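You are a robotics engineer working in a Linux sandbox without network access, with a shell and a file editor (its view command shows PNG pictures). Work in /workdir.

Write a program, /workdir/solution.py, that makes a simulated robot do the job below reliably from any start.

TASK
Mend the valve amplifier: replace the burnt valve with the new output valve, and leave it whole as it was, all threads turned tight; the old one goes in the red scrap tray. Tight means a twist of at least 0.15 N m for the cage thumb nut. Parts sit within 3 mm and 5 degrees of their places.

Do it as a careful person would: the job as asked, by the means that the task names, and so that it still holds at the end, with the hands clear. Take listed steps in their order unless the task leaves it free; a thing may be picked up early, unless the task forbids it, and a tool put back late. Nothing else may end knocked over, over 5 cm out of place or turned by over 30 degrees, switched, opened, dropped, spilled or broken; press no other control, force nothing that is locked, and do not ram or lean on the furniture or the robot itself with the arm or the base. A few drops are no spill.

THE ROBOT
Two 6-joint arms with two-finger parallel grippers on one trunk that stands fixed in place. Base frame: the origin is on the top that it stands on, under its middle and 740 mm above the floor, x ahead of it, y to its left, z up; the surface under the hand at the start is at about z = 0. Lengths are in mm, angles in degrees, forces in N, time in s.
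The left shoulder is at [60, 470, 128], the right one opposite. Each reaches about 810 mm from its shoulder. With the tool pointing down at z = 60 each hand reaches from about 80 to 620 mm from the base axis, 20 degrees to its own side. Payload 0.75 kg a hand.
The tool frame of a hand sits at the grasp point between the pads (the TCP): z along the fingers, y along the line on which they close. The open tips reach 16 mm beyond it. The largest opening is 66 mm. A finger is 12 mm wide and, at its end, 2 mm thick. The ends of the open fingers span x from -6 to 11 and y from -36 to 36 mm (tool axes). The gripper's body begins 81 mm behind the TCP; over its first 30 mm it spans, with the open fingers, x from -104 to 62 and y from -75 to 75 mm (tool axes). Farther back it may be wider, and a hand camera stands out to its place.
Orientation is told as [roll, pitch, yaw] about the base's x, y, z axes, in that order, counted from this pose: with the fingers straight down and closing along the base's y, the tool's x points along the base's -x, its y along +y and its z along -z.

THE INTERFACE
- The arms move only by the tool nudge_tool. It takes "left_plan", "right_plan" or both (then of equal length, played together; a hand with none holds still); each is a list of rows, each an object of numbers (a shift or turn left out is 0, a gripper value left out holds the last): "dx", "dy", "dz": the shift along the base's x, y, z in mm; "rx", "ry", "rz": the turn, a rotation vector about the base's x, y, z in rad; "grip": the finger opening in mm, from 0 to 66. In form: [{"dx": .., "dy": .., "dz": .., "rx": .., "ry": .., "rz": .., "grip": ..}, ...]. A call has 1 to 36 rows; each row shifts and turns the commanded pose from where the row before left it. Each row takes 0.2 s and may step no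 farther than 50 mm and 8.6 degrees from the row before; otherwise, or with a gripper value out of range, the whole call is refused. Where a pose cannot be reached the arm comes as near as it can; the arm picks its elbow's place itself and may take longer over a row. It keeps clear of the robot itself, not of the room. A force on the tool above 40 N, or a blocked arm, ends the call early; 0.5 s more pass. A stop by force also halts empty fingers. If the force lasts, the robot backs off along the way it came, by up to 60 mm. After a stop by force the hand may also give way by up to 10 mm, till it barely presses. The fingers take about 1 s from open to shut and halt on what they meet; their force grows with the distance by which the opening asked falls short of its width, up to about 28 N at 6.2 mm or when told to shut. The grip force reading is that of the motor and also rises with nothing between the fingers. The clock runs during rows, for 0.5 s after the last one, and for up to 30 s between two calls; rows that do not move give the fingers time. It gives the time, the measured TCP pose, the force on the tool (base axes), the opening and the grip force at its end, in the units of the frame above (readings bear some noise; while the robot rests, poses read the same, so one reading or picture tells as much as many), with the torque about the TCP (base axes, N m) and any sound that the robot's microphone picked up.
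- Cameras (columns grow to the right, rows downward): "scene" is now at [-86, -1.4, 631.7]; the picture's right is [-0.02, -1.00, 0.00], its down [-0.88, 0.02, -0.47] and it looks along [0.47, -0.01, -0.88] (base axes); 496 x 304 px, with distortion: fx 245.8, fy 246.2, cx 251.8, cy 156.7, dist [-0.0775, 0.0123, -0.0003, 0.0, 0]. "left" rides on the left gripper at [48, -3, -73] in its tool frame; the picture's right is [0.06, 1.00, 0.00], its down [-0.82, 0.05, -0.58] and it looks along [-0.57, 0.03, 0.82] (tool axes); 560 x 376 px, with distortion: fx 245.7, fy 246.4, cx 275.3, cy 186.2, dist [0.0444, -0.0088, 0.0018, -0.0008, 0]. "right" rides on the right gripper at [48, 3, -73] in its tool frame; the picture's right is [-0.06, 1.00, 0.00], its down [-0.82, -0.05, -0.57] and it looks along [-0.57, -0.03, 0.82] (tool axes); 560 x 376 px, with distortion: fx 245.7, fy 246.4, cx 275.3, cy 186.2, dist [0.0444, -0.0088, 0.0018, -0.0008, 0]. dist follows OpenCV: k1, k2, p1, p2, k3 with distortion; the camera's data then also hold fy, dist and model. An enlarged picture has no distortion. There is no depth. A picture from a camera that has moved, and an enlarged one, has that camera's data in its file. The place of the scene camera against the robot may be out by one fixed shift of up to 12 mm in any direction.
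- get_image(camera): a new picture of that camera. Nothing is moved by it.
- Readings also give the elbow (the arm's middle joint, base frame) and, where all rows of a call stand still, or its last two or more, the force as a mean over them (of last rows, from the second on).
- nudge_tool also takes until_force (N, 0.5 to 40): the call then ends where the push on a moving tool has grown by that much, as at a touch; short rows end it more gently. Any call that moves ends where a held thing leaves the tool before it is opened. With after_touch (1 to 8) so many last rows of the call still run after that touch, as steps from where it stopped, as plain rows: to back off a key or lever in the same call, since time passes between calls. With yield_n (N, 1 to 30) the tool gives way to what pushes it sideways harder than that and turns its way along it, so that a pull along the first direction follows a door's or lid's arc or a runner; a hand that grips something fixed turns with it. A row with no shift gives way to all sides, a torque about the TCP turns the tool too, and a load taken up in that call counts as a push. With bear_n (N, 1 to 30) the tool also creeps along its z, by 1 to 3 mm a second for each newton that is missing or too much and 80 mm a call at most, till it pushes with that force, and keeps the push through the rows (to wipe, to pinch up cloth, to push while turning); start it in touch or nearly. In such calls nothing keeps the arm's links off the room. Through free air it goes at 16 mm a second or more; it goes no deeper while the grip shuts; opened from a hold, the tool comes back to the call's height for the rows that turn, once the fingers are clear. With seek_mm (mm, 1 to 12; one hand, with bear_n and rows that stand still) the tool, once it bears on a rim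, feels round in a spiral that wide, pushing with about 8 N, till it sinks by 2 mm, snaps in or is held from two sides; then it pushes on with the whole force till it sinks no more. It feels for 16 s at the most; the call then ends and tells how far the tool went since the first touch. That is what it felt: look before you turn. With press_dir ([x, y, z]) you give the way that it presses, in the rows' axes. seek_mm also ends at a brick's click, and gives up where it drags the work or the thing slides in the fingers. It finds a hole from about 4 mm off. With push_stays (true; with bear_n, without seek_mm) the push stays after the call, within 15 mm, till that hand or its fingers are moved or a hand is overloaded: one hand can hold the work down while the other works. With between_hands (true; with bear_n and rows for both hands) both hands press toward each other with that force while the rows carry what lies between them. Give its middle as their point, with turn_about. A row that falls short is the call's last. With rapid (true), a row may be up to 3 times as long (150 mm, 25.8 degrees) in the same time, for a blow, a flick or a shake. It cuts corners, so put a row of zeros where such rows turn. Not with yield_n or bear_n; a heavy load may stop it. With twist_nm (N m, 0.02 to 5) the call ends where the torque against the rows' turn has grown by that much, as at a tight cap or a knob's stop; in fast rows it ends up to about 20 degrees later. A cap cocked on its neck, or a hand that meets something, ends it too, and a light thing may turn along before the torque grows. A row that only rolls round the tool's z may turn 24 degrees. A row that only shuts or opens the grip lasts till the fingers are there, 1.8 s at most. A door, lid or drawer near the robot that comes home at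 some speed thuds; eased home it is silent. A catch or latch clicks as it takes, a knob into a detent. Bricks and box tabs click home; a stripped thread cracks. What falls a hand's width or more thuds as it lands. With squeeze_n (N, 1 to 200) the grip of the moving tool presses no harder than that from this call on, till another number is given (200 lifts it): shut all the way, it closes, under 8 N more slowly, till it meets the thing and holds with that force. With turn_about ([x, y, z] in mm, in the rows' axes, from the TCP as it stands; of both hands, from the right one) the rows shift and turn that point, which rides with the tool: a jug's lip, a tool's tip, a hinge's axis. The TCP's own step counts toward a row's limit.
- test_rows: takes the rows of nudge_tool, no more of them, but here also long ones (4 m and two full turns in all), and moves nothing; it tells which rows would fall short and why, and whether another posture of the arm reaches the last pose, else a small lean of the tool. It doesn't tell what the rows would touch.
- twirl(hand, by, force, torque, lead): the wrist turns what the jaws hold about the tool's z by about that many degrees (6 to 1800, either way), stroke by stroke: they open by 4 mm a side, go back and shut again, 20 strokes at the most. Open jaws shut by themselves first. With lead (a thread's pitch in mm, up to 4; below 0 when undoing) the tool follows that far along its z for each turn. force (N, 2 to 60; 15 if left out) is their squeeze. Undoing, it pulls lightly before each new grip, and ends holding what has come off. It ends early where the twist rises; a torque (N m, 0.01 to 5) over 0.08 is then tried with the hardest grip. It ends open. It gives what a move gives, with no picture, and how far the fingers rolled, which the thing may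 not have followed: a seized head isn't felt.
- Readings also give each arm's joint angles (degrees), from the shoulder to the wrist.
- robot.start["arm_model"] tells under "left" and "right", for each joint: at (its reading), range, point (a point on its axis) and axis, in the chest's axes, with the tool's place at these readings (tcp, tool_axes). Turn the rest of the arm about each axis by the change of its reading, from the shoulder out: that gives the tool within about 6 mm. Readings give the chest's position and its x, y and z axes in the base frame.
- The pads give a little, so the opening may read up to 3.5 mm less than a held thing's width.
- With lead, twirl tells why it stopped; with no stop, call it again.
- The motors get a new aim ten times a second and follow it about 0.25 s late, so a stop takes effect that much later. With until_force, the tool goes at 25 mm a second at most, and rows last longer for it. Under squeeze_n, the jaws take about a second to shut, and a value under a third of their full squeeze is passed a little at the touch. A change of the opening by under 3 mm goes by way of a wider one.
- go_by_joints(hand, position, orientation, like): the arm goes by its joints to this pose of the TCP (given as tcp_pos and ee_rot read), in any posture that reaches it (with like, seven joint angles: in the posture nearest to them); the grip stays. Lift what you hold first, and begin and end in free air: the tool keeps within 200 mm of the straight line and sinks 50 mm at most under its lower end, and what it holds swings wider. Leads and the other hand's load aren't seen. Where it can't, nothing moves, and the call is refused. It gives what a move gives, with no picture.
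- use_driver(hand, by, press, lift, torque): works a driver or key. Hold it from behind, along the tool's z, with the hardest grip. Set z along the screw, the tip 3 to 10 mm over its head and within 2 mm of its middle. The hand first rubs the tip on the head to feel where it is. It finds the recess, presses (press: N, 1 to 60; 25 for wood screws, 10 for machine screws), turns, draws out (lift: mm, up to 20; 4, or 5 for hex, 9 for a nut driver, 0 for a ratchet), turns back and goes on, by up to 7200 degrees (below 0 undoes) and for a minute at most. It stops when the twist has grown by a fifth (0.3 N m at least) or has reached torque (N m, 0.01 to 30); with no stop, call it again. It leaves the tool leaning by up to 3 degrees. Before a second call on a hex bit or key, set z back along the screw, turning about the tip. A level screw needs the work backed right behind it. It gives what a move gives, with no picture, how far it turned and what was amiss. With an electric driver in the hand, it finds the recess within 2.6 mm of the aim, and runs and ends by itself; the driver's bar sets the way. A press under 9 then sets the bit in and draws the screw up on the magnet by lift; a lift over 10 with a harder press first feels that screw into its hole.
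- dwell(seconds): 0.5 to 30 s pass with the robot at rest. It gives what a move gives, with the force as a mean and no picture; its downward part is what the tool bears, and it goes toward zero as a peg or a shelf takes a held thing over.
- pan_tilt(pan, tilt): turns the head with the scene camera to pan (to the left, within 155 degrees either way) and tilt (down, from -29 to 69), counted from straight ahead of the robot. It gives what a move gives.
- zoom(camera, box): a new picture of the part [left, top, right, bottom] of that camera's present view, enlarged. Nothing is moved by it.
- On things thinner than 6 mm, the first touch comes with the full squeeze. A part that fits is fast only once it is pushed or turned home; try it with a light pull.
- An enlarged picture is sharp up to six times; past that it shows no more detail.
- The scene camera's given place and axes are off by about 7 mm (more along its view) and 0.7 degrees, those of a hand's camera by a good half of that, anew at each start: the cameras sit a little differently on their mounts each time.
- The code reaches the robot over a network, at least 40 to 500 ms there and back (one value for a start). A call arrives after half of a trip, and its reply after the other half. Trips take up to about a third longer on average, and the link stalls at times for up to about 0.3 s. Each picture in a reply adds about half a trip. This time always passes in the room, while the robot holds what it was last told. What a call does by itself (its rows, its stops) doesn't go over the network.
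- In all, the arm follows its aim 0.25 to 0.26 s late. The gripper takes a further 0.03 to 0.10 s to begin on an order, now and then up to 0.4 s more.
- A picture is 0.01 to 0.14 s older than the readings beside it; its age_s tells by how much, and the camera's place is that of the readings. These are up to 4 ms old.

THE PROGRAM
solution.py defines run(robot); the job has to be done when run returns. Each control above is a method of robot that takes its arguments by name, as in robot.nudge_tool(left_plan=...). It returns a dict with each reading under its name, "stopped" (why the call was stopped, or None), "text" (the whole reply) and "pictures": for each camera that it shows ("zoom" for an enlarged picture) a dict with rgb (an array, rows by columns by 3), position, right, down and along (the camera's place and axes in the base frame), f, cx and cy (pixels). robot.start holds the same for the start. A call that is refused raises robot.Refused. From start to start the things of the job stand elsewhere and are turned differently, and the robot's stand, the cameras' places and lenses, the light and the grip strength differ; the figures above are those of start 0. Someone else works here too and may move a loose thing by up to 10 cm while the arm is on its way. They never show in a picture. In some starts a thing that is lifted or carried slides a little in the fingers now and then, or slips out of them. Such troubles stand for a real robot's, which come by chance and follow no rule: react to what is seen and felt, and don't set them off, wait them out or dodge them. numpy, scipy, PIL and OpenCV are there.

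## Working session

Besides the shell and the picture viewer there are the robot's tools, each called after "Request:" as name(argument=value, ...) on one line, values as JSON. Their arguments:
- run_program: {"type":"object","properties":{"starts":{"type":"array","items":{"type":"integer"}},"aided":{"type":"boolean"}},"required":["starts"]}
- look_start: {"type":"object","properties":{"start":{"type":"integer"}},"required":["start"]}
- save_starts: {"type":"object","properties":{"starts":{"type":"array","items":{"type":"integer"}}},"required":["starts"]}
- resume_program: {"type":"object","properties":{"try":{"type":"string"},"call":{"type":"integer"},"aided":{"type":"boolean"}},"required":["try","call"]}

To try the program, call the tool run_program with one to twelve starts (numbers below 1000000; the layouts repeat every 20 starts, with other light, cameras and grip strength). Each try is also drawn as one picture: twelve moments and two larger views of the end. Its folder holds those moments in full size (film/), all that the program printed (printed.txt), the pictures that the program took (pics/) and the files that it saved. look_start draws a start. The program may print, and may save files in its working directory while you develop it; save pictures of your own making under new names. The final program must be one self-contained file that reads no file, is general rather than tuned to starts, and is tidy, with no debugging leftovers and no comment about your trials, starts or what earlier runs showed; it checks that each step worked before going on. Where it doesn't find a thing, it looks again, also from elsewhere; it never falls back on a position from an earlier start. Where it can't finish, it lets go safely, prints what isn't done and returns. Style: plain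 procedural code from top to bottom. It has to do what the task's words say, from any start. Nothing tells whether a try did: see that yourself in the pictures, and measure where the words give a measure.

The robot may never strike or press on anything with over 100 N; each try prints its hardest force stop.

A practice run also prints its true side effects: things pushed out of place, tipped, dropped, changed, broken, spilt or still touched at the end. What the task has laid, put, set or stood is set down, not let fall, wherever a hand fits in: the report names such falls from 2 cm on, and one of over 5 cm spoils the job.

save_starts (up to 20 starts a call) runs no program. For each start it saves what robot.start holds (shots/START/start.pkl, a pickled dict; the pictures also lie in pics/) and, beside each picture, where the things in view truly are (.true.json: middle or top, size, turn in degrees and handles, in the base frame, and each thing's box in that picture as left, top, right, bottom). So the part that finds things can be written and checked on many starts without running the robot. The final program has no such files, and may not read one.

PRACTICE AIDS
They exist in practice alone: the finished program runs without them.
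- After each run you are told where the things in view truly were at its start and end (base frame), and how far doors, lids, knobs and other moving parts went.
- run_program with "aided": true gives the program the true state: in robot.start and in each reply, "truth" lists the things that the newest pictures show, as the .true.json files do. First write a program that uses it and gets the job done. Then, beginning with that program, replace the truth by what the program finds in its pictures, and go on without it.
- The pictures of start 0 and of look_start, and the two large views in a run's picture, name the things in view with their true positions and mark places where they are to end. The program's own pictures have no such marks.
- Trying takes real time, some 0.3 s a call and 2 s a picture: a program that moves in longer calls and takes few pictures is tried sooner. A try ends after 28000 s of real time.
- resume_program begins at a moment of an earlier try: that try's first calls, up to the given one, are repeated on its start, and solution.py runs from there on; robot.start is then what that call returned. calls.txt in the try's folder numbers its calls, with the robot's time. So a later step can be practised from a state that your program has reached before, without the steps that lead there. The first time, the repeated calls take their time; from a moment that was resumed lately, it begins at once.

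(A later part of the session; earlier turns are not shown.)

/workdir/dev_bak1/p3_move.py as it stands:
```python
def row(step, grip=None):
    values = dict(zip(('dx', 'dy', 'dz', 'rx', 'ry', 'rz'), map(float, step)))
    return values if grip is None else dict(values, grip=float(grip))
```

```bash
cd /workdir; cat dev/p2_arm.py dev/p3_move.py
```

```text
# ---------------------------------------------------------------- the arms, and where their hands truly are

# The errors of an arm: joint offsets, the shift and turn of its foot and of its tool, and what is left locally.
ERROR_SIZES = np.r_[np.array([1.5, 1.5, 1.5, 3.5, 3, 3]) * DEG, [10] * 3, [1 * DEG] * 3, [1] * 3, [.3 * DEG] * 3,
                    [1] * 3, [.25 * DEG] * 3]
POSE_WEIGHTS = np.array([1, 1, 1, 150, 150, 150])


def chain(hand, q):
    """For rows of joint angles (rad): the axes and points of the six joints, and the tool's pose as it is read."""
    arm, q = S[hand]['model'], np.atleast_2d(q)
    T, axes, points = np.tile(np.eye(4), (len(q), 1, 1)), [], []
    for axis, point, angle in zip(arm['axis'], arm['point'], (q - arm['at']).T):
        axes.append(T[:, :3, :3] @ axis)
        points.append(T[:, :3, :3] @ point + T[:, :3, 3])
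        K, joint = np.cross(np.eye(3), axis), np.tile(np.eye(4), (len(q), 1, 1))
        joint[:, :3, :3] += np.sin(angle)[:, None, None] * K + (1 - np.cos(angle))[:, None, None] * (K @ K)
        joint[:, :3, 3] = point - joint[:, :3, :3] @ point
        T = T @ joint
    return np.stack(axes, 1), np.stack(points, 1), T @ arm['tool']


def reading(hand, q):
    return chain(hand, q)[2][0]


def true_chain(hand, q):
    """The same as chain, with the arm's errors as they are known, in the amplifier's frame."""
    errors = S[hand]['errors']
    axes, points, T = chain(hand, q + errors[:6])
    foot = shifted(np.eye(4), errors[6:12], S[hand]['model']['point'][0])
    T = foot @ T @ frame(errors[12:15], turn(errors[15:18]))
    T[:, :3, 3] += errors[18:21]
    T[:, :3, :3] = turn(errors[21:24]) @ T[:, :3, :3]
    foot = inv(S['amp']) @ foot
    return axes @ foot[:3, :3].T, put(foot, points), inv(S['amp']) @ T


def tool(hand):
    """The best guess at the true pose of the tool, in the amplifier's frame."""
    return true_chain(hand, S[hand]['q'])[2][0]


def solve(hand, T, q, model=true_chain):
    """The joint angles near q at which the tool is at T, or None."""
    for _ in range(40):
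        axes, points, now = (part[0] for part in model(hand, q))
        miss = between(now, T) * POSE_WEIGHTS
        if np.linalg.norm(miss) < 0.02:
            return q
        J = np.vstack([np.cross(axes, now[:3, 3] - points).T, axes.T]) * POSE_WEIGHTS[:, None]
        q = q + np.linalg.solve(J.T @ J + 20 * np.eye(6), J.T @ miss) / max(1, np.linalg.norm(miss) / 80)
    return None


def note_reading(hand, T):
    rough = np.array(S['now'][hand + '_joint angles'])[JOINTS] * DEG
    q = solve(hand, T, rough, chain)
    S[hand]['q'] = rough if q is None or np.abs(q - rough).max() > 0.1 else q


def call(name, **arguments):
    reply = getattr(S['robot'], name)(**arguments)
    S['heard'] += [row for row in reply['text'].splitlines() if row.startswith('heard')]
    if 'left_tcp_pos' in reply:
        before, S['now'] = S.get('now'), reply
        for hand in SIDE:
            if not before or any(before[hand + key] != reply[hand + key] for key in ('_tcp_pos', '_ee_rot')):
                R = Rot.from_euler('xyz', reply[hand + '_ee_rot'], degrees=True).as_matrix() @ FINGERS_DOWN
                note_reading(hand, frame(reply[hand + '_tcp_pos'] + S[hand]['bias'], R))
    return reply


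def gap(hand):
    return S['now'][hand + '_finger_gap']


def nominal_mount(hand):
    s = SIDE[hand]
    axes = [[0.0599 * s, 0.9982, 0], [-0.8168, 0.049 * s, -0.575], [-0.574, 0.0344 * s, 0.8182]]
    return frame((47.7, -2.9 * s, -73.9), Rot.from_matrix(np.array(axes).T).as_matrix())


def look(hand):
    """A picture of a hand's camera, placed in the tool's frame."""
    H = S[hand]
    view = make_view(call('get_image', camera=hand)['pictures'][hand])
    read = view['T'] @ inv(nominal_mount(hand))
    note_reading(hand, read)
    H['bias'] = H['bias'] + 0.4 * np.clip(read[:3, 3] - S['now'][hand + '_tcp_pos'] - H['bias'], -1, 1)
    view['T'] = H['mount']
    for s in (1, -1):
        hide(view, (FINGER_HULL + [0, gap(hand) / 2, 0]) * [1, s, 1])
    other = inv(tool(hand)) @ tool(OTHER[hand])
    if np.linalg.norm(other[:3, 3]) < 350:
        for box in BODY_BOXES + ((-20, 20, -45, 45, -81, 16),):
            hide(view, put(other, corners(box)))
    return view


def placed(view, T):
    return dict(view, T=T @ view['T'])


def calibrate_camera(hand):
    """Finds the camera's place on the hand from the outline of the open fingers. Tells whether it matched."""
    view, E, mount = look(hand), finger_shape(gap(hand)), nominal_mount(hand)
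    view.update(T=mount, hidden=np.zeros_like(view['hidden']))
    steps = lattice(span(10, .5), span(10, .5), span(12, 1.5), 0, 0, 0)
    best = max((fit([view], lambda eye: E, np.eye(4), spread(4, .3), mount[:3, 3], (4, 3, 2, 2), x) for _, x in
                best_steps(view, lambda eye: E, np.eye(4), steps, mount[:3, 3], (2, 2, 4, 1, 1, 1), 6)),
               key=lambda f: f['score'])
    S[hand]['mount'] = inv(best['T']) @ mount
    dbg('mount', hand, best['score'], best['x'][:3], best['x'][3:] / DEG)
    return best['score'] > 0.75


def error_effects(hand):
    """How each error of the arm shifts and turns its tool, in the amplifier's frame."""
    axes, points, T = (part[0] for part in true_chain(hand, S[hand]['q']))
    tcp, base = T[:3, 3], np.kron(np.eye(2), S['amp'][:3, :3].T)
    lever = np.block([[np.eye(3), np.cross(np.eye(3), tcp - points[0]).T], [np.zeros((3, 3)), np.eye(3)]])
    return np.hstack([np.vstack([np.cross(axes, tcp - points).T, axes.T]), lever @ base,
                      np.kron(np.eye(2), T[:3, :3]), base])


def take_bearing(hand, view, wide=False):
    """Learns the arm's errors from the amplifier's edges in a picture of its camera. Tells whether they matched."""
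    H, view = S[hand], dict(view)
    if H['held']:
        hide(view, put(H['hold'], kind(H['held'])['hull']), 8)
    way = between(H['last_bearing'], reading(hand, H['q']))
    keep = np.exp(-0.002 - np.linalg.norm(way[:3]) / 150 - np.linalg.norm(way[3:]) / 2)
    fade = np.r_[np.ones(18), np.full(6, keep)]
    H['errors'], H['last_bearing'] = H['errors'] * fade, reading(hand, H['q'])
    H['cov'] = H['cov'] * np.outer(fade, fade) + np.diag((1 - fade ** 2) * ERROR_SIZES ** 2)
    J = error_effects(hand)
    T, cov = tool(hand), J @ H['cov'] @ J.T
    views, tcp, eye = [placed(view, T)], T[:3, 3], put(T, H['mount'][:3, 3])
    if wide:
        turns, maps, starts = lattice(0, 0, 0, *[span(9, 1) * DEG] * 3), edge_maps(view), []
        for offset in ((0, 0, 0), (9, 9, 0), (9, -9, 0), (-9, 9, 0), (-9, -9, 0)):
            steps = best_steps(views[0], amp_shape, frame(offset), turns, eye, .045, 2, maps)
            starts += [between(frame(tcp), shifted(frame(tcp + offset), x, eye)) for _, x in steps]
        best = max((fit(views, amp_shape, np.eye(4), cov, tcp, x=x) for x in starts), key=lambda f: f['score'])
    else:
        best = max((fit(views, amp_shape, np.eye(4), cov, tcp, reaches) for reaches in ((3, 2, 2), (8, 5, 3, 2, 2))),
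                   key=lambda f: f['score'])
    good = best['score'] > 0.5 and best['count'] > 40
    if good:
        gain = H['cov'] @ J.T @ np.linalg.inv(cov)
        for _ in range(2):
            H['errors'] = H['errors'] + gain @ between(tool(hand), inv(best['T']) @ T)
        H['cov'] = H['cov'] - gain @ (cov - np.linalg.inv(np.linalg.inv(cov) + best['info'])) @ gain.T
    dbg_fit('bearing ' + hand, views, amp_shape, best)
    return good


def begin(robot):
    S.clear()
    S.update(robot=robot, amp=np.eye(4), scene_fix=np.eye(4), clutter=None, lost=set(), heard=[],
             at={name: T for name, T in SEATS.items() if name != 'new valve'})
    chest = np.array(robot.start['chest position'])
    for hand in SIDE:
        told = robot.start['arm_model'][hand]
        end = frame(told['tcp'] + chest, Rot.from_matrix(np.array(told['tool_axes']).T).as_matrix())
        axis, point = np.array(told['axis'])[JOINTS], np.array(told['point'])[JOINTS] + chest
        axis[5], point[5] = end[:3, 2] * np.sign(end[:3, 2] @ axis[5]), put(end, (0, 0, -95))
        model = dict(axis=axis / np.linalg.norm(axis, axis=1)[:, None], point=point, tool=end,
                     at=np.array(told['at'])[JOINTS] * DEG, range=np.array(told['range'])[JOINTS] * DEG)
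        S[hand] = dict(model=model, errors=np.zeros(24), cov=np.diag(ERROR_SIZES ** 2), mount=nominal_mount(hand),
                       bias=np.zeros(3), last_bearing=np.eye(4), sag=np.zeros(6), held=None, hold=None, aim=None,
                       nut_height=0., free_twists=[])
    call('dwell', seconds=0.5)
# ---------------------------------------------------------------- moving the soft arms

GIVE = 1 / np.array([43, 265, 227, 10, 37, 10.4])               # of each joint, in rad for a N m
FRICTION = np.array([.26, .45, .42, .1, .1, .3]) * DEG          # how far a joint trails its aim
ARM_WEIGHT = np.array([0, 9, 9, 0, 0, 0])                       # what the motors leave uncarried, in N at the tool
TOO_FINE = np.array([.02, .06, .08, .1, .1, .15]) * DEG         # turns that are not worth trying
ROLL = np.eye(6)[5]


def aims_for(hand, Q, way=0., push=0.):
    """What to command for the joints to stop at Q, having turned that way, while the tool pushes down."""
    axes, points, T = chain(hand, Q)
    lever = np.cross(axes, T[:, None, :3, 3] - points)[..., 2] / 1000
    load = kind(S[hand]['held'])['weight'] if S[hand]['held'] else 0
    return Q + S[hand]['sag'] + FRICTION * way + GIVE * lever * (ARM_WEIGHT + load - push)


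def rows_of(hand, plan):
    """Rows for a plan, which is a list of (joint angles, opening or None), each with the aim that it leads to."""
    rows, last = [], S[hand]['aim']
    for aim, opening in plan:
        step = between(*chain(hand, [last, aim])[2])
        most = 23.5 if np.array_equal(aim[:5], last[:5]) else 8.2
        n = int(1 + max(np.linalg.norm(step[:3]) / 47, np.linalg.norm(step[3:]) / DEG / most))
        aims = [last + (aim - last) * k / n for k in range(n)] + [aim]
        poses = chain(hand, aims)[2]
        for k in range(n):
            row = dict(zip(('dx', 'dy', 'dz', 'rx', 'ry', 'rz'), between(poses[k], poses[k + 1]).round(7).tolist()))
            rows.append((row if opening is None else dict(row, grip=float(opening)), aims[k + 1]))
        last = aim
    return rows


def play(plans, **options):
    """Plays the plans of one hand or of both, and checks that nothing was hit or lost."""
    rows = {hand: rows_of(hand, plan) for hand, plan in plans.items()}
    n = max(map(len, rows.values()))
    for k in range(0, n, 36):
        parts = {hand: (r + [({'dx': 0.}, r[-1][1])] * (n - len(r)))[k:k + 36] for hand, r in rows.items()}
        reply = call('nudge_tool', **{h + '_plan': [row for row, _ in part] for h, part in parts.items()}, **options)
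        for hand, part in parts.items():
            S[hand]['aim'] = aims_for(hand, S[hand]['q'])[0] if reply['stopped'] else part[-1][1]
        for hand in plans:
            name = S[hand]['held']
            if name and gap(hand) < 0.6 * kind(name)['width']:
                S['at'][name], S[hand]['held'] = tool(hand) @ S[hand]['hold'], None
                S['lost'].add(name)
                raise Missed(f'the {name} slipped out of the fingers')
        if reply['stopped']:
            raise Missed(reply['stopped'])
    return reply


def set_grip(hand, opening, **options):
    return play({hand: [(S[hand]['aim'], opening)]}, **options)


def relax(hand, push=0.):
    """Takes the aim back to where the arm is, so that it no longer presses on what it touches."""
    play({hand: [(aims_for(hand, S[hand]['q'], push=push)[0], None)]})


def follow(hand, Q, opening=None, push=None):
    """Goes through the joint angles Q, a row for each. Without a push the way is free, and the arm's sag is learnt."""
    H = S[hand]
    way = np.clip(np.diff(np.vstack([H['q'], Q]), axis=0) / TOO_FINE * 2, -1, 1) * (abs(Q - H['q']) > TOO_FINE).any(0)
    aims = aims_for(hand, Q, way, (push or 0) * np.linspace(0, 1, len(Q) + 1)[1:, None])
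    play({hand: [(aim, opening) for aim in aims] + [(aims[-1], None)]})
    if push is None:
        gain = np.array([.35, .5, .3, .2, .15, .2]) * abs(way[-1])
        H['sag'] = np.clip(H['sag'] + gain * np.clip(Q[-1] - H['q'], -.5 * DEG, .5 * DEG), -DEG, DEG)


def move(hand, T, pace=8., opening=None, push=None):
    """Moves the tool straight to T, by so many mm a row."""
    start, Q = tool(hand), [S[hand]['q']]
    step = between(start, T)
    n = int(1 + max(np.linalg.norm(step[:3]) / pace, np.linalg.norm(step[3:]) / DEG / 4))
    for k in range(1, n + 1):
        Q.append(solve(hand, shifted(start, step * k / n), Q[-1]))
        if Q[-1] is None:
            raise Missed(f'the {hand} hand cannot reach')
    follow(hand, np.array(Q[1:]), opening, push)


def stray(hand, T):
    """How far the fingertips, or the tips of what they hold, are from their places for T. Height counts little."""
    H = S[hand]
    P = put(H['hold'], kind(H['held'])['tips']) if H['held'] else [(0, 20, 10), (0, -20, 10)]
    return np.linalg.norm((put(tool(hand), P) - put(T, P)) * [1, 1, 0.2], axis=1).max()


def settle(hand, T, within=0.6, tries=6):
    """Brings the tool to T exactly."""
    for _ in range(tries):
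        if stray(hand, T) < within:
            break
        move(hand, T)
    dbg('settled', hand, _, stray(hand, T), between(tool(hand), T) * [1, 1, 1, 57, 57, 57])


def touch_down(hand, T, heights):
    """Lowers the tool to these heights over T in turn, till it is held up. Tells how far above T it is."""
    for height in heights:
        move(hand, raised(T, height), 2, push=0)
        if tool(hand)[2, 3] - T[2, 3] - height > 5:
            break
    dbg('touched', hand, height, between(tool(hand), T) * [1, 1, 1, 57, 57, 57], S['now'][hand + '_force'])
    return tool(hand)[2, 3] - T[2, 3]


# ---------------------------------------------------------------- keeping clear of things

BODY_BOXES = ((-30, 30, -75, 75, -111, -81), (-104, -30, -25, 25, -140, -81), (36, 62, -21, 21, -120, -60),
              (-32, 32, -32, 32, -230, -111))
BODY_POINTS = np.vstack([lattice(*[np.linspace(a, b, 2 + (b - a) // 32) for a, b in zip(box[0::2], box[1::2])])
                         for box in BODY_BOXES])
FINGER_POINTS = np.vstack([FINGER_HULL] + [line(FINGER_HULL[a], FINGER_HULL[b], 4)[:, :3]
                                           for a, b in ((1, 3), (0, 7), (2, 4), (2, 6), (4, 5), (1, 6))])


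def obstacles(hand, ignore):
    """Rows of (pose, box, rounding). The room behind the amplifier, where its leaflet stands, is one of them."""
    amp, base, other = np.eye(4), inv(S['amp']), 'left' if hand == 'right' else 'right'
    found = [(amp, box, 0) for box in AMP_BOXES + ((-52, -36, -135, 10, 12, 42),)]
    found += [(amp, (0, 0, y, y, DECK, 128), 16) for y in (-VALVE_Y, VALVE_Y)]
    found += [(amp, (0, 0, y, y, DECK, 63), 3) for y in (-STUD_Y, STUD_Y)]
    found += [(frame((150, 0, 0), turn((0, 15 * DEG, 0))), (0, 500, -360, 400, 0, 280), 0),
              (base, (0, 0, 0, 0, 0, 700), 22), (base, (-40, 40, -40, 40, 0, 14), 0)]
    found += [(base, (20, 60, y, y, -100, 60), 95) for y in (-470, 470)]
    found += [(tool(other), box, 0) for box in BODY_BOXES + ((-20, 20, -45, 45, -81, 16),)]
    for name, T in S['at'].items():
        if name not in ignore and name not in S['lost']:
            found += [(T, box, kind(name)['rounding']) for box in kind(name)['boxes']]
    return found


def room(P, blocks):
    """How far each of the points P is from the nearest obstacle, or from what else stands on the table."""
    nearest = np.maximum(clutter_distance(P), P[..., 2] - 25)
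    for T, box, rounding in blocks:
        Q = put(inv(T), P)
        d = np.maximum(np.array(box[0::2]) - Q, Q - np.array(box[1::2]))
        nearest = np.minimum(nearest, np.linalg.norm(np.maximum(d, 0), axis=-1) + np.minimum(d.max(-1), 0) - rounding)
    return nearest


def clearance(hand, Q, opening, ignore=(), carried=np.zeros((0, 3)), floor=0.):
    """For rows of joint angles: the least room round the gripper, the forearm and the carried points."""
    _, joints, T = true_chain(hand, Q)
    finger, blocks = FINGER_POINTS + [0, opening / 2, 0], obstacles(hand, ignore)
    P = np.vstack([finger, finger * [1, -1, 1], BODY_POINTS, carried]) @ T[:, :3, :3].transpose(0, 2, 1)
    forearm = joints[:, 4, None] + np.linspace(0, 1, 8)[:, None] * (joints[:, 2] - joints[:, 4])[:, None]
    P += T[:, None, :3, 3]
    return np.min([room(P, blocks).min(1), P[..., 2].min(1) - floor, room(forearm, blocks).min(1) - 40], 0)


def posture(hand, T):
    """Joint angles that bring the tool to T, with some range to spare; or None."""
    arm = S[hand]['model']
    out, was = put(S['amp'] @ T, (0, 0, -200)) - arm['point'][1], arm['tool'][:3, 3] - arm['point'][1]
    if not 230 < np.linalg.norm(out) < 615:
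        return None
    q = arm['at'].copy()
    q[0] += arm['axis'][0, 2] * (np.arctan2(out[1], out[0]) - np.arctan2(was[1], was[0]))
    axes, _, now = (part[0] for part in true_chain(hand, q))
    q[5] += np.arctan2(axes[5] @ np.cross(now[:3, 1], T[:3, 1]), now[:3, 1] @ T[:3, 1])
    q = solve(hand, T, q)
    if q is None:
        return None
    q[5] = wrap(q[5] / DEG) * DEG
    spare = np.array([5, 4, 14, 60, 3, 12]) * DEG
    return q if (q > arm['range'][:, 0] + spare).all() and (q < arm['range'][:, 1] - spare).all() and q[4] > .3 else None


def fits_at(hand, poses, opening, ignore=(), margin=4.):
    """Whether the hand reaches all these poses and has that much room there. Only the table may be nearer."""
    Q = []
    for T in poses:
        Q.append(posture(hand, T))
        if Q[-1] is None or abs(Q[-1][5] - Q[0][5]) > 2:
            return False
        if clearance(hand, Q[-1], opening, ignore, floor=1 - margin)[0] < margin:
            return False
    return True


def eased(hand, stops, pace):
    """Joint angles, row by row, that lead gently from stop to stop."""
    Q = []
    for a, b in zip(stops, stops[1:]):
        far = np.linalg.norm(between(*chain(hand, [a, b])[2])[:3])
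        t = np.linspace(0, 1, int(2 + 1.5 * max(far / pace, np.abs(b - a).max() / DEG / 7)))[1:, None]
        Q.append(a + (b - a) * t * t * (3 - 2 * t))
    return np.vstack(Q)


def way_points(hand, goal, top):
    """Joint angles for places round the two ends of a way and round its middle, at the height top and above."""
    found, limits = [], S[hand]['model']['range']
    for q, wide in ((S[hand]['q'], 70), (goal, 70), ((S[hand]['q'] + goal) / 2, 140)):
        T = true_chain(hand, q)[2][0]
        found += [solve(hand, frame(T[:3, 3] * [1, 1, 0] + shift, T[:3, :3]), q)
                  for shift in lattice(span(wide, 70), span(wide, 70), top + np.array([0, 35, 80, 140]))]
    return [q for q in found if q is not None and (q > limits[:, 0] + .05).all() and (q < limits[:, 1] - .05).all()]


def travel(hand, T, opening=None):
    """Goes to T by a short way that is clear."""
    H = S[hand]
    start, goal = tool(hand), posture(hand, T)
    if goal is None:
        raise Missed(f'the {hand} hand cannot reach')
    carried = put(H['hold'], kind(H['held'])['hull']) if H['held'] else np.zeros((0, 3))
    wide = max(gap(hand), opening or 0)
    ends = clearance(hand, [H['q'], goal], wide, carried=carried)

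    def is_clear(Q):
        far = np.linalg.norm(true_chain(hand, Q)[2][:, None, :3, 3] - [start[:3, 3], T[:3, 3]], axis=2)
        return clearance(hand, Q, wide, carried=carried) > np.minimum((ends + 0.2 * far).min(1) - 2, 14)

    stops = np.array([H['q'], goal])
    if not is_clear(eased(hand, stops, 18)).all():
        more = np.array(way_points(hand, goal, max(start[2, 3], T[2, 3])) + [goal])
        stops = np.vstack([stops, more[is_clear(more)]])
    places = np.c_[true_chain(hand, stops)[2][:, :3, 3], 60 * stops]
    cost, checked = 30 + np.linalg.norm(places[:, None] - places, axis=2), set()
    for _ in range(1500):
        onward, way = dijkstra(cost, indices=1, return_predecessors=True)[1], [0]
        if onward[0] < 0:
            break
        while way[-1] != 1:
            way.append(onward[way[-1]])
        for a, b in zip(way, way[1:]):
            if (a, b) not in checked and not is_clear(eased(hand, stops[[a, b]], 18)).all():
                cost[a, b] = cost[b, a] = np.inf
                break
            checked.add((a, b))
        else:
            dbg('travel', hand, _, places[way[1:], :3].round().tolist(), 'ends', ends)
            return follow(hand, eased(hand, stops[way], 20 if H['held'] else 32), opening)
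    raise Missed(f'the {hand} hand finds no clear way')
```

```bash
cd /workdir; cat dev/p4_see.py
```

```text
# ---------------------------------------------------------------- finding things

CELL = 4.
TABLE = lattice(np.arange(-440, 240, CELL), span(700, CELL), 0).reshape(170, -1, 3)
AMP_HULLS = [corners(box) for box in AMP_BOXES + ((-52, -36, -135, 10, 12, 42), (-16, 16, -70, 70, DECK, 143))]


def scene_view():
    """A picture of the scene camera, placed in the amplifier's frame."""
    return placed(make_view(call('get_image', camera='scene')['pictures']['scene']), S['scene_fix'])


def enlarged(view, point, radius, hand=None):
    """A new picture of the part of the view that lies within the radius of the point."""
    size = np.array(view['hidden'].shape[::-1])
    half = size / size[1] * min(view['f'][1] * radius / np.linalg.norm(point - view['T'][:3, 3]), size[1] / 2)
    middle = np.clip(project(view, point), half, size - half)
    reply = call('zoom', camera=hand or 'scene', box=np.r_[middle - half, middle + half].tolist())
    return dict(make_view(reply['pictures']['zoom']), T=view['T'])


def spot_amp():
    """Sets the amplifier's frame from the scene camera. Tells whether the amplifier is there."""
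    view, T0 = scene_view(), inv(S['amp']) @ frame((250, 0, 0))
    doubt = spread(10, (1, 1, 4))
    steps = lattice(span(196, 7), span(280, 7), 0, 0, 0, span(24, 6) * DEG)
    for _, x in best_steps(view, amp_shape, T0, steps, T0[:3, 3], (20, 20, 1, 1, 1, .3), 4):
        T = fit([view], amp_shape, shifted(T0, x), doubt, reaches=(3, 2, 2))['T']
        close = enlarged(view, put(T, (50, 0, 70)), 125)
        found = fit([close], amp_shape, T, doubt)
        dbg_fit('amp', [close], amp_shape, found)
        if found['score'] > 0.5:
            level = frame(found['T'][:3, 3] * [1, 1, 0], turn(UP * yaw_of(found['T']) * DEG))
            dbg('amp moved by', level[:3, 3], yaw_of(level))
            S['amp'], S['scene_fix'] = S['amp'] @ level, inv(found['T']) @ S['scene_fix']
            S['at'] = {name: T if mounted(name) else inv(level) @ T for name, T in S['at'].items()}
            for hand in SIDE:
                S[hand]['cov'][6:12, 6:12] += spread(1.5, 0.15)
            return True
    return False


def find_amp():
    for pan, tilt in ((0, 62), (0, 56), (18, 62), (-18, 62)):
        call('pan_tilt', pan=pan, tilt=tilt)
        if spot_amp():
            return
    raise Missed('the amplifier is not to be seen')


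def tints(view):
    """Maps of the picture's colours. The table's own colour is the commonest one round the amplifier."""
    rgb = cv2.GaussianBlur(view['rgb'].astype(np.float32), (0, 0), 0.7) + 8
    r, g, b = np.moveaxis(rgb, 2, 0)
    hue = np.dstack([np.log(r / g), np.log(b / g), np.log(g)])
    uv = project(view, lattice(np.arange(-180, 120, 12), span(420, 12), 0))
    seen = in_sight(view, uv)
    off = hue - np.median(sample(hue, uv[seen] if seen.any() else uv), 0)
    table = (np.hypot(off[..., 0], off[..., 1]) < 0.13) & (off[..., 2] > -0.9) & (off[..., 2] < 0.6)
    red, brown = (r > 2 * g) & (r > 2 * b), (r > 1.3 * g) & (g > 1.15 * b)
    return dict(table=table, tray=red, nut=(g > 1.55 * b) & (r > g) & (r < 1.65 * g),
                valve=~(table | red | brown), cage=~table & (off[..., 2] < -0.5))


def from_above(view, image, z):
    """The image as a map of the level z, and where that map is known."""
    uv = project(view, TABLE + z * UP)
    known = in_sight(view, uv)
    return sample(image.astype(np.float32), uv) * known, known


def without_known(view, but=(), amp=True):
    view = dict(view)
    hulls = [put(T, kind(name)['hull']) for name, T in S['at'].items() if name not in S['lost'].union(but)]
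    for P in hulls + AMP_HULLS * amp:
        hide(view, P, 3)
    return view


def map_table(view):
    """Notes how far each place on the table is from things that have no model here, and from the table's edge."""
    free = from_above(view, tints(view)['table'] | without_known(view)['hidden'], 0)[0] > 0.5
    free = cv2.morphologyEx(free.astype(np.uint8), cv2.MORPH_CLOSE, np.ones((3, 3)))
    S['clutter'] = cv2.distanceTransform(np.pad(free, 1), cv2.DIST_L2, 3)[1:-1, 1:-1] * CELL
    dbg_map(S['clutter'])


def clutter_distance(P):
    if S['clutter'] is None:
        return np.full(P.shape[:-1], 1e3)
    i = np.clip(np.round((P[..., :2] - TABLE[0, 0, :2]) / CELL).astype(int), 0, np.array(TABLE.shape[:2]) - 1)
    return S['clutter'][i[..., 0], i[..., 1]]


def related(name):
    """The thing, with what it may lie in or hold."""
    return [name] + ['tray'] * (name == 'burnt valve' or name in S['lost'])


def in_tray(point):
    return 'tray' in S['at'] and (np.abs(put(inv(S['at']['tray']), point)) < [45, 70, 40]).all()


def likely_spots(view, name):
    """Places on the table and on the amplifier's deck where the colours suggest the thing."""
    size = np.ptp(kind(name)['hull'], axis=0).mean() / CELL
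    colours, base, spots = tints(view), put(S['amp'], TABLE), []
    from_shoulder = np.hypot(base[..., 0] - 60, np.abs(base[..., 1]) - 470)
    round_about = cv2.GaussianBlur(from_above(view, colours['table'], 0)[0], (0, 0), 1.3 * size)
    possible = (from_shoulder > 130) & (np.hypot(base[..., 0], base[..., 1]) > 55) & (base[..., 0] > -85)
    possible &= round_about > 0.15
    on_deck = (TABLE[..., 0] > -36) & (TABLE[..., 0] < 132) & (np.abs(TABLE[..., 1]) < 150)
    for level, allowed in ((0, possible & ~on_deck & (TABLE[..., 0] < 190)), (DECK, on_deck)):
        seen = from_above(without_known(view, related(name), amp=not level), colours[name.split()[-1]],
                          level + 0.7 * middle_of(name)[2])[0]
        merit = cv2.GaussianBlur(seen, (0, 0), size / 3) - 1.5 * cv2.GaussianBlur(seen, (0, 0), size)
        merit *= allowed
        for _ in range(6):
            best = np.unravel_index(merit.argmax(), merit.shape)
            if merit[best] > 0.06:
                floor = 4 * (name != 'tray' and in_tray(TABLE[best]))
                spots.append((merit[best] - level / 400, TABLE[best] + (level + floor) * UP))
            merit[np.linalg.norm(TABLE - TABLE[best], axis=2) < 45] = 0
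    return [spot for _, spot in sorted(spots, key=lambda s: -s[0])]


def resting(name, spot, tilt=0., azimuth=0.):
    """Pose of a thing that rests on a level surface with its middle over the spot."""
    R = turn(UP * azimuth * DEG) @ turn((0, tilt * DEG, 0))
    return frame(spot - (R @ middle_of(name)) * [1, 1, 0] - (kind(name)['hull'] @ R[2]).min() * UP, R)


def tilt_of(T):
    return np.degrees(np.arccos(np.clip(T[2, 2], -1, 1)))


def lean_of(T):
    return 180 - tilt_of(T)


def doubt_for(name, T, mm, degrees):
    """A spread of poses, in which a round thing keeps its turn about its own axis."""
    keep = np.eye(6)
    keep[3:, 3:] -= is_round(name) * np.outer(T[:3, 2], T[:3, 2])
    return keep @ spread(np.array(mm), degrees) @ keep


def looks_like(view, name, T):
    """Whether the colours at this pose are those of the thing."""
    middle = np.broadcast_to(middle_of(name), kind(name)['hull'].shape)
    uv = project(view, put(T, np.vstack([middle + k * (kind(name)['hull'] - middle) for k in (.3, .6, .8)])))
    uv = uv[in_sight(view, uv)]
    return len(uv) > 5 and sample(tints(view)[name.split()[-1]].astype(np.float32), uv).mean() > 0.3


def recognise(view, name, spot, reach, fine):
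    """The best fit of the thing, in any way that it can rest, within that reach of the spot."""
    shape, maps, guesses = kind(name)['shape'], edge_maps(view), []
    for tilt in kind(name)['tilts']:
        turns = not is_round(name) or tilt % 180 > 0
        steps = lattice(span(reach, fine), span(reach, fine), 0, 0, 0, span(10 * turns, 10) * DEG)
        found = []
        for azimuth in (0,) if not turns else range(0, 360, 30) if is_round(name) else range(-90, 90, 30):
            T = resting(name, spot, tilt, azimuth)
            found += [(merit, shifted(T, x, spot)) for merit, x in best_steps(view, shape, T, steps, spot, 6, 2, maps)]
        guesses += [T for _, T in sorted(found, key=lambda f: -f[0])[:3]]
    fits = [fit([view], shape, T, doubt_for(name, T, (4, 4, 1), (1, 1, 8)), put(T, middle_of(name))) for T in guesses]
    return max(fits, key=lambda f: f['count'] * (f['score'] - 0.4))


def search(view, name, hand=None):
    """Looks for the thing in the view: where it was, and wherever else it seems to be."""
    size = np.linalg.norm(np.ptp(kind(name)['hull'], axis=0))
    spots = likely_spots(view, name)
    if name in S['lost']:
        spots = spots[:5] + [SEATS[name][:3, 3]]
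    if name in S['at']:
        spots.sort(key=lambda spot: np.linalg.norm((spot - S['at'][name][:3, 3])[:2]) > size / 2)
    for spot in spots[:7]:
        close = enlarged(view, spot + middle_of(name) / 2, 0.45 * size + 45, hand)
        found = recognise(without_known(close, related(name), amp=False), name, spot, 14 + size / 6, 1.5 + size / 120)
        dbg_fit(f'{name} at {spot}', [close], kind(name)['shape'], found)
        if found['score'] > 0.5 and found['count'] > 40 and looks_like(close, name, found['T']):
            S['at'][name] = found['T']
            S['lost'].discard(name)
            return True
    return False


def sight(hand, view, name, reach=0.):
    """Corrects the pose of a thing that lies before the hand. Tells whether it is there."""
    T, shape, view = S['at'][name], kind(name)['shape'], placed(view, tool(hand))
    middle, starts, trust = put(T, middle_of(name)), [np.zeros(6)], kind(name)['trust']
    if reach:
        turns = span(0 if is_round(name) and tilt_of(T) < 20 else 4, 2) * DEG
        steps = lattice(span(reach, 1.5), span(reach, 1.5), span(4, 4) * trust, 0, 0, turns)
        starts += [x for _, x in best_steps(view, shape, T, steps, middle, (5, 5, 20, 1, 1, 1), 3)]
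    doubt = doubt_for(name, T, (8, 8, 3 * trust + lean_of(tool(hand)) / 25), (1, 1, 6))
    found = max((fit([view], shape, T, doubt, middle, (6, 4, 3, 2, 2), x) for x in starts), key=lambda f: f['score'])
    dbg_fit('sight ' + name, [view], shape, found)
    if found['score'] < 0.38 or found['count'] < 20:
        return False
    S['at'][name] = found['T']
    return True


def check_hold(hand, view):
    """Measures how the held thing sits between the fingers."""
    H = S[hand]
    name, T = H['held'], H['hold']
    shape, pad, trust = kind(name)['shape'], np.array(kind(name)['pad'], float), kind(name)['trust']
    doubt = doubt_for(name, T, (3, 0.5, 4 * trust), (1, 8 * trust, 1))
    found = fit([view], shape, T, doubt, pad, (6, 4, 3, 2, 2))
    if found['score'] < 0.7:
        steps = lattice(span(9, 1), 0, np.arange(-6, 17, 1.5) * trust, 0, span(24, 2) * DEG * trust, 0)
        found = max([found] + [fit([view], shape, T, doubt, pad, (6, 4, 3, 2, 2), x) for _, x in
                               best_steps(view, shape, T, steps, pad, (3, 3, 4, 1, .1, 1), 4)], key=lambda f: f['score'])
    dbg_fit('hold ' + name, [view], shape, found)
    if found['score'] > 0.45:
        H['hold'] = found['T']
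    return found['score'] > 0.45


def find_stripe(view, T):
    """The pose T of a valve, turned about its axis so that it has its white stripe where the view shows it; or None."""
    a, eye = np.arange(360) * DEG, put(inv(T), view['T'][:3, 3])
    normal = np.c_[-np.cos(a), -np.sin(a), 0 * a]
    uv = project(view, put(T, 16.2 * normal[:, None] + np.linspace(19, 29, 6)[:, None] * UP))
    facing = (normal @ eye - 16.2 > 0.25 * (np.hypot(eye[0], eye[1]) - 16.2)) & in_sight(view, uv).all(1)
    bright = np.median(sample(view['rgb'].astype(np.float32).mean(2), uv), 1) + 10
    inner, before, after = (np.mean([np.roll(bright, k) for k in ks], 0)
                            for ks in (range(-6, 7), range(10, 16), range(-15, -9)))
    merit = np.where(facing, inner / np.maximum(before, after), 0)
    best = merit.argmax()
    dbg('stripe', best, merit[best], inner[best], facing.sum())
    if merit[best] < 1.6:
        return None
    weight = np.maximum(np.roll(bright, 11 - best)[:23] - (before[best] + after[best] + inner[best]) / 3, 0)
    return T @ frame(R=turn(UP * (best + weight @ np.arange(-11, 12) / weight.sum()) * DEG))
```

```bash
cd /workdir; sed -n 1,330p dev/p5_job.py
```

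```text
# ---------------------------------------------------------------- looking round

def holder_of(name):
    return next((hand for hand in SIDE if S[hand]['held'] == name), None)


def stand_by(hand):
    """Takes an empty hand out to its side, where it hides nothing."""
    T = inv(S['amp']) @ upright((270, 340 * SIDE[hand], 260), -60 * SIDE[hand])
    if not S[hand]['held'] and np.linalg.norm(between(tool(hand), T)[:3]) > 30:
        travel(hand, T)


def look_closer(name):
    """Looks for a thing with the hands' cameras, from one place after the other."""
    for (x, y, yaw), hand in itertools.product(((-60, 260, -100), (60, 260, -60), (-130, 220, -90)), SIDE):
        T = upright((x, y * SIDE[hand], 200), yaw * SIDE[hand])
        if not S[hand]['held'] and fits_at(hand, [T], 66, margin=20):
            travel(hand, T, 66)
            view = look(hand)
            take_bearing(hand, view)
            found = search(placed(view, tool(hand)), name, hand)
            stand_by(hand)
            if found:
                return
    raise Missed(f'the {name} is nowhere to be seen')


def survey(*needed):
    """Looks where the loose things are now, and what is free on the table. The needed things have to be found."""
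    for hand in SIDE:
        stand_by(hand)
    view = scene_view()
    loose = [name for name in dict.fromkeys([*S['at'], *needed]) if not mounted(name) and not holder_of(name)]
    unseen = [name for name in sorted(loose, key=lambda name: name in S['lost']) if not search(view, name)]
    map_table(view)
    for name in needed:
        if name in unseen:
            look_closer(name)
            map_table(view)
    dbg('survey', {n: pose_str(S['at'][n]) for n in loose if n not in unseen}, 'unseen', unseen)


# ---------------------------------------------------------------- picking up and setting down

def grasp(name, azimuth, pitch=0.):
    """Pose of the tool in the thing's frame: it closes across the thing's axis and leans about that line."""
    R = turn(UP * azimuth * DEG) @ turn((0, pitch * DEG, 0)) @ FINGERS_DOWN
    return frame(kind(name)['grip'] * UP, R) @ frame(-np.array(kind(name)['pad']))


def grasps(name):
    """Ways to take hold of the thing as it rests now; the upright ones first, and those that close across the row."""
    T = S['at'][name]
    leans = sorted(span(50, 10), key=abs)
    if not is_round(name):
        return [grasp(name, azimuth) for azimuth in (-90, 90)]
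    if tilt_of(T) > 135:
        return [frame(-7 * UP) @ grasp(name, azimuth, pitch) for pitch in (130, 135) for azimuth in range(0, 360, 20)]
    if tilt_of(T) > 20:
        up = np.degrees(np.arctan2(T[2, 1], T[2, 0]))
        return [grasp(name, up + 90 - 90 * s, s * (tilt_of(T) + lean)) for lean in leans for s in (1, -1)]
    own = -yaw_of(T) * name.endswith('nut')
    azimuths = sorted(range(-180, 180, 15), key=lambda a: abs(abs(a) - 90))
    return [grasp(name, own + azimuth, lean) for lean in leans[:9] for azimuth in azimuths]


def backed(T, mm):
    return T @ frame((0, 0, -mm))


def can_pick(hand, name, G):
    T = S['at'][name] @ G
    return fits_at(hand, [T, backed(T, kind(name)['depth']), raised(T, 45)], kind(name)['wide'], [name])


def pick(hand, name, G):
    """Comes near the thing, makes sure of its place, and takes hold of it."""
    H, K = S[hand], kind(name)
    stand_by(OTHER[hand])
    far = backed(S['at'][name] @ G, K['depth'] + 30)
    travel(hand, far if fits_at(hand, [far], K['wide'], margin=8) else backed(far, -30), K['wide'])
    for reach in (18, 0):
        view = look(hand)
        if not take_bearing(hand, view) and mounted(name):
            raise Missed('the amplifier is not where it was')
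        if not mounted(name) and not sight(hand, view, name, reach):
            raise Missed(f'the {name} is not where it was')
        settle(hand, backed(S['at'][name] @ G, K['depth']), 1.5 if reach else 0.7)
    move(hand, S['at'][name] @ G, 6)
    settle(hand, S['at'][name] @ G, 1.2, 2)
    set_grip(hand, 0, squeeze_n=200)
    show(hand, 'shut')
    if abs(gap(hand) - K['width']) > 2.5:
        set_grip(hand, K['wide'])
        move(hand, backed(tool(hand), K['depth']))
        raise Missed(f'the fingers did not get the {name}')
    H['held'], H['hold'] = name, inv(tool(hand)) @ S['at'].pop(name)
    H['hold'][1, 3] -= put(H['hold'], K['grip'] * UP)[1]


def lift(hand):
    """Lifts what the hand has gripped out of whatever holds it lightly, and looks how it hangs."""
    here = tool(hand)
    for pull in (3, 7, 11, 16, 22):
        move(hand, raised(here, 5), 2, push=-pull)
        show(hand, 'pull')
        if tool(hand)[2, 3] > here[2, 3] + 5:
            move(hand, raised(here, 18), 5)
            return check_hold(hand, look(hand))
    name = S[hand]['held']
    let_go(hand, SEATS[name] if np.linalg.norm(between(here @ S[hand]['hold'], SEATS[name])[:3]) < 4 else None)
    raise Missed(f'the {name} does not come away')


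def let_go(hand, T=None):
    """Opens the fingers and draws them back. T is where the thing now is, if that is known exactly."""
    H = S[hand]
    relax(hand, 2)
    name, H['held'], here = H['held'], None, tool(hand)
    S['at'][name] = here @ H['hold'] if T is None else T
    set_grip(hand, kind(name)['wide'])
    move(hand, backed(here, kind(name)['depth'] + 5), 7)


def over(hand, T, height):
    """Pose of the tool that has the held thing so high over the pose T."""
    return raised(T @ inv(S[hand]['hold']), height)


def line_up(hand, T, height, within):
    """Brings the held thing exactly over the pose T, as the hand's camera shows the two."""
    for _ in range(3):
        view = look(hand)
        if not take_bearing(hand, view) and within < 1 and not take_bearing(hand, view, wide=True):
            raise Missed('the amplifier is not where it was')
        check_hold(hand, view)
        miss = stray(hand, over(hand, T, height))
        settle(hand, over(hand, T, height), within)
        if miss < within + 1:
            break


def aside(T, k, step):
    """The k-th pose on a spiral round T, for a part that does not go in at once."""
    return shifted(T, np.r_[step * np.sqrt(k) * np.array([np.cos(2.4 * k), np.sin(2.4 * k)]), 0, 0, 0, 0])


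PARKING = {'left nut': (-30, 200, 0), 'right nut': (-30, -200, 0), 'cage': (60, 320, 0),
           'new valve': (-100, -120, 0), 'burnt valve': (-100, -120, 0)}


def free_spots(name, tilt):
    """Places on the table with room for the thing; those that are roomy and near its parking place first."""
    spots = TABLE[::4, ::4].reshape(-1, 3)
    far = np.linalg.norm(spots - PARKING[name], axis=1)
    spots, far = spots[far < 400], far[far < 400]
    foot = kind(name)['hull'][::2] * [1, 1, 0] + 10 * UP
    space = room(spots[:, None] + foot, obstacles('left', [name])).min(1) - (tilt > 0) * middle_of(name)[2]
    found = []
    for k in np.argsort(far - 2 * np.minimum(space, 50)):
        if space[k] > 18 and len(found) < 150 and all(np.linalg.norm(spots[k] - spot) > 20 for spot in found):
            found.append(spots[k])
    return found


def place_for(hand, name, T, G, tilt, spots):
    """A pose with that tilt at which the hand can set down the thing that is at T and gripped by G; or None."""
    turns = [np.eye(4)]
    if is_round(name):
        spin = frame(R=turn(UP * -np.arctan2(G[1, 2], G[0, 2])))
        turns = [resting(name, np.zeros(3), tilt, yaw) @ spin for yaw in range(0, 360, 30)]
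        turns.sort(key=lambda R: np.linalg.norm(between(T, R)[3:]))
    for spot, R in itertools.product(spots[:len(spots) // len(turns) + 10], turns):
        there, K = frame(spot) @ R @ G, kind(name)
        if fits_at(hand, [there, raised(there, 40), backed(there, K['depth'] + 5)], K['wide'], [name], 12):
            return frame(spot) @ R
    return None


def set_down(hand, T):
    travel(hand, over(hand, T, 20))
    line_up(hand, T, 12, 2)
    touch_down(hand, over(hand, T, 0), (-2, -5, -8))
    let_go(hand)


def park(hand):
    """Sets the held thing down on a free place of the table, upright if the hand can."""
    name, hold = S[hand]['held'], S[hand]['hold']
    for tilt in kind(name)['tilts'][:3]:
        T = place_for(hand, name, tool(hand) @ hold, inv(hold), tilt, free_spots(name, tilt))
        if T is not None:
            return set_down(hand, T)
    raise Missed(f'there is no room for the {name}')


def rearrange(name):
    """Takes a thing that rests badly to its parking place, and sets it down as nearly upright as one grip allows."""
    T = S['at'][name]
    ways = [(hand, G) for G in grasps(name) for hand in SIDE if can_pick(hand, name, G)]
    for tilt in (90,) if tilt_of(T) > 135 else kind(name)['tilts'][:3]:
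        spots = free_spots(name, tilt)
        ways.sort(key=lambda way: max(lean_of(T @ way[1]), abs(lean_of(way[1]) - tilt)))
        for hand, G in ways[:12]:
            place = place_for(hand, name, T, G, tilt, spots)
            if place is not None:
                dbg('rearrange', name, hand, pose_str(T), 'tool', pose_str(T @ G), 'to', pose_str(place), pose_str(place @ G))
                pick(hand, name, G)
                lift(hand)
                return set_down(hand, place)
    raise Missed(f'the {name} is out of reach')


def take(name, hands, suits):
    """Picks the thing up by a grip that suits what comes next, after setting it down anew if need be.
    Gives the hand that holds it."""
    for _ in range(5):
        if holder_of(name):
            return holder_of(name)
        survey(name)
        if name != 'new valve' or tilt_of(S['at'][name]) < 20 and turn_to_stripe(name):
            for G, hand in itertools.product(grasps(name), hands):
                if suits(hand, G) and can_pick(hand, name, G):
                    dbg('take', name, hand, pose_str(S['at'][name] @ G))
                    pick(hand, name, G)
                    lift(hand)
                    return hand
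        rearrange(name)
    raise Missed(f'there is no good grip on the {name}')


# ---------------------------------------------------------------- the thumb nuts

STROKE, STROKES_A_TURN, THREAD = 44., 8.6, 6.


def nut_pose(hand, height=0.):
    """Pose of the tool for its nut on the stud, or so high over it. The fingers have room there for a stroke."""
    return raised(SEATS[hand + ' nut'], np.clip(S[hand]['nut_height'], 0, THREAD) + height) @ grasp('nut', -90 * SIDE[hand])


def strokes(hands, way, n):
    """Each hand turns its nut by n strokes, loose for way 1 and tight for way -1, and ends holding it."""
    plans, middles = {}, {}
    for hand in hands:
        middles[hand] = q = solve(hand, nut_pose(hand), S[hand]['q'])
        aim, half = aims_for(hand, q)[0], ROLL * way * SIDE[hand] * STROKE / 2 * DEG
        here = np.r_[aim[:5], S[hand]['q'][5]]
        plans[hand] = [(here, None)]
        for _ in range(n):
            plans[hand] += [(here, 29), (aim - half, None), (aim - half, None), (aim - half, 0)] + [(aim + half, None)] * 2
            here = aim + half
    play(plans)
    for hand, q in middles.items():
        show(hand, f"strokes {S[hand]['nut_height']:.1f}")
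        if abs(gap(hand) - KINDS['nut']['width']) > 2.5:
            raise Missed(f'the fingers did not get the {hand} nut')
        S[hand]['sag'][1:3] += 0.3 * np.clip(q - S[hand]['q'], -.3 * DEG, .3 * DEG)[1:3]
        S[hand]['nut_height'] += way * n / STROKES_A_TURN


def comes_free(hand):
    """Pulls lightly on the nut in the fingers, and tells whether it rose."""
    here = tool(hand)
    move(hand, raised(here, 4), 2, push=-7)
    show(hand, 'pulled')
    if tool(hand)[2, 3] > here[2, 3] + 4:
        return True
    move(hand, here, push=0)
    return False


def go_to_nut(hand):
    travel(hand, nut_pose(hand, 60), 29)
    for height in (26, 24):
        if not take_bearing(hand, look(hand)) and height == 26:
            raise Missed('the amplifier is not where it was')
        settle(hand, nut_pose(hand, height))
    move(hand, nut_pose(hand), 6)
    settle(hand, nut_pose(hand), 1, 2)


def leave_nut(hand):
    set_grip(hand, 29)
    move(hand, nut_pose(hand, 30))


def undo_nuts():
    """Both hands turn their nuts nearly off; then one after the other takes its nut away."""
    for hand in SIDE:
        if S[hand]['held']:
            park(hand)
    hands = [hand for hand in SIDE if mounted(hand + ' nut')]
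    for hand in hands:
        go_to_nut(hand)
    while hands and max(S[hand]['nut_height'] for hand in hands) < THREAD - 1:
        strokes(hands, 1, 3)
    for hand in hands:
        H, name = S[hand], hand + ' nut'
        for _ in range(16):
            strokes([hand], 1, 2)
            if H['nut_height'] > THREAD - 0.2 and comes_free(hand):
                break
        else:
            raise Missed(f'the {name} does not come off')
        H['held'], H['hold'] = name, inv(grasp(name, -90 * SIDE[hand]))
        del S['at'][name]
        move(hand, raised(tool(hand), 10))
        park(hand)
        stand_by(hand)


def start_thread(hand):
    """Sets the held nut on its stud and gives it a first turn, till a light pull no longer lifts it."""
    H, name = S[hand], hand + ' nut'
    seat = SEATS[name]
    H['hold'] = H['hold'] @ frame(R=turn(UP * DEG * (yaw_of(over(hand, seat, 0)) + 90 * SIDE[hand] - STROKE / 2)))
    travel(hand, over(hand, seat, 24))
    for k in range(6):
        line_up(hand, aside(seat, k, 1), 15, 0.5)
        dbg(tr('cage thumb nut'))
        touch_down(hand, over(hand, aside(seat, k, 1), 0), (7, 3))
        q = S[hand]['q']
        turned = q - ROLL * SIDE[hand] * STROKE * DEG
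        play({hand: [(aim, None) for aim in aims_for(hand, np.array([q, q, turned, turned]), push=12)]})
        show(hand, 'first turn'); dbg(tr('cage thumb nut'))
        if not comes_free(hand):
            S['at'][name], H['held'], H['nut_height'] = seat, None, THREAD
            return
```

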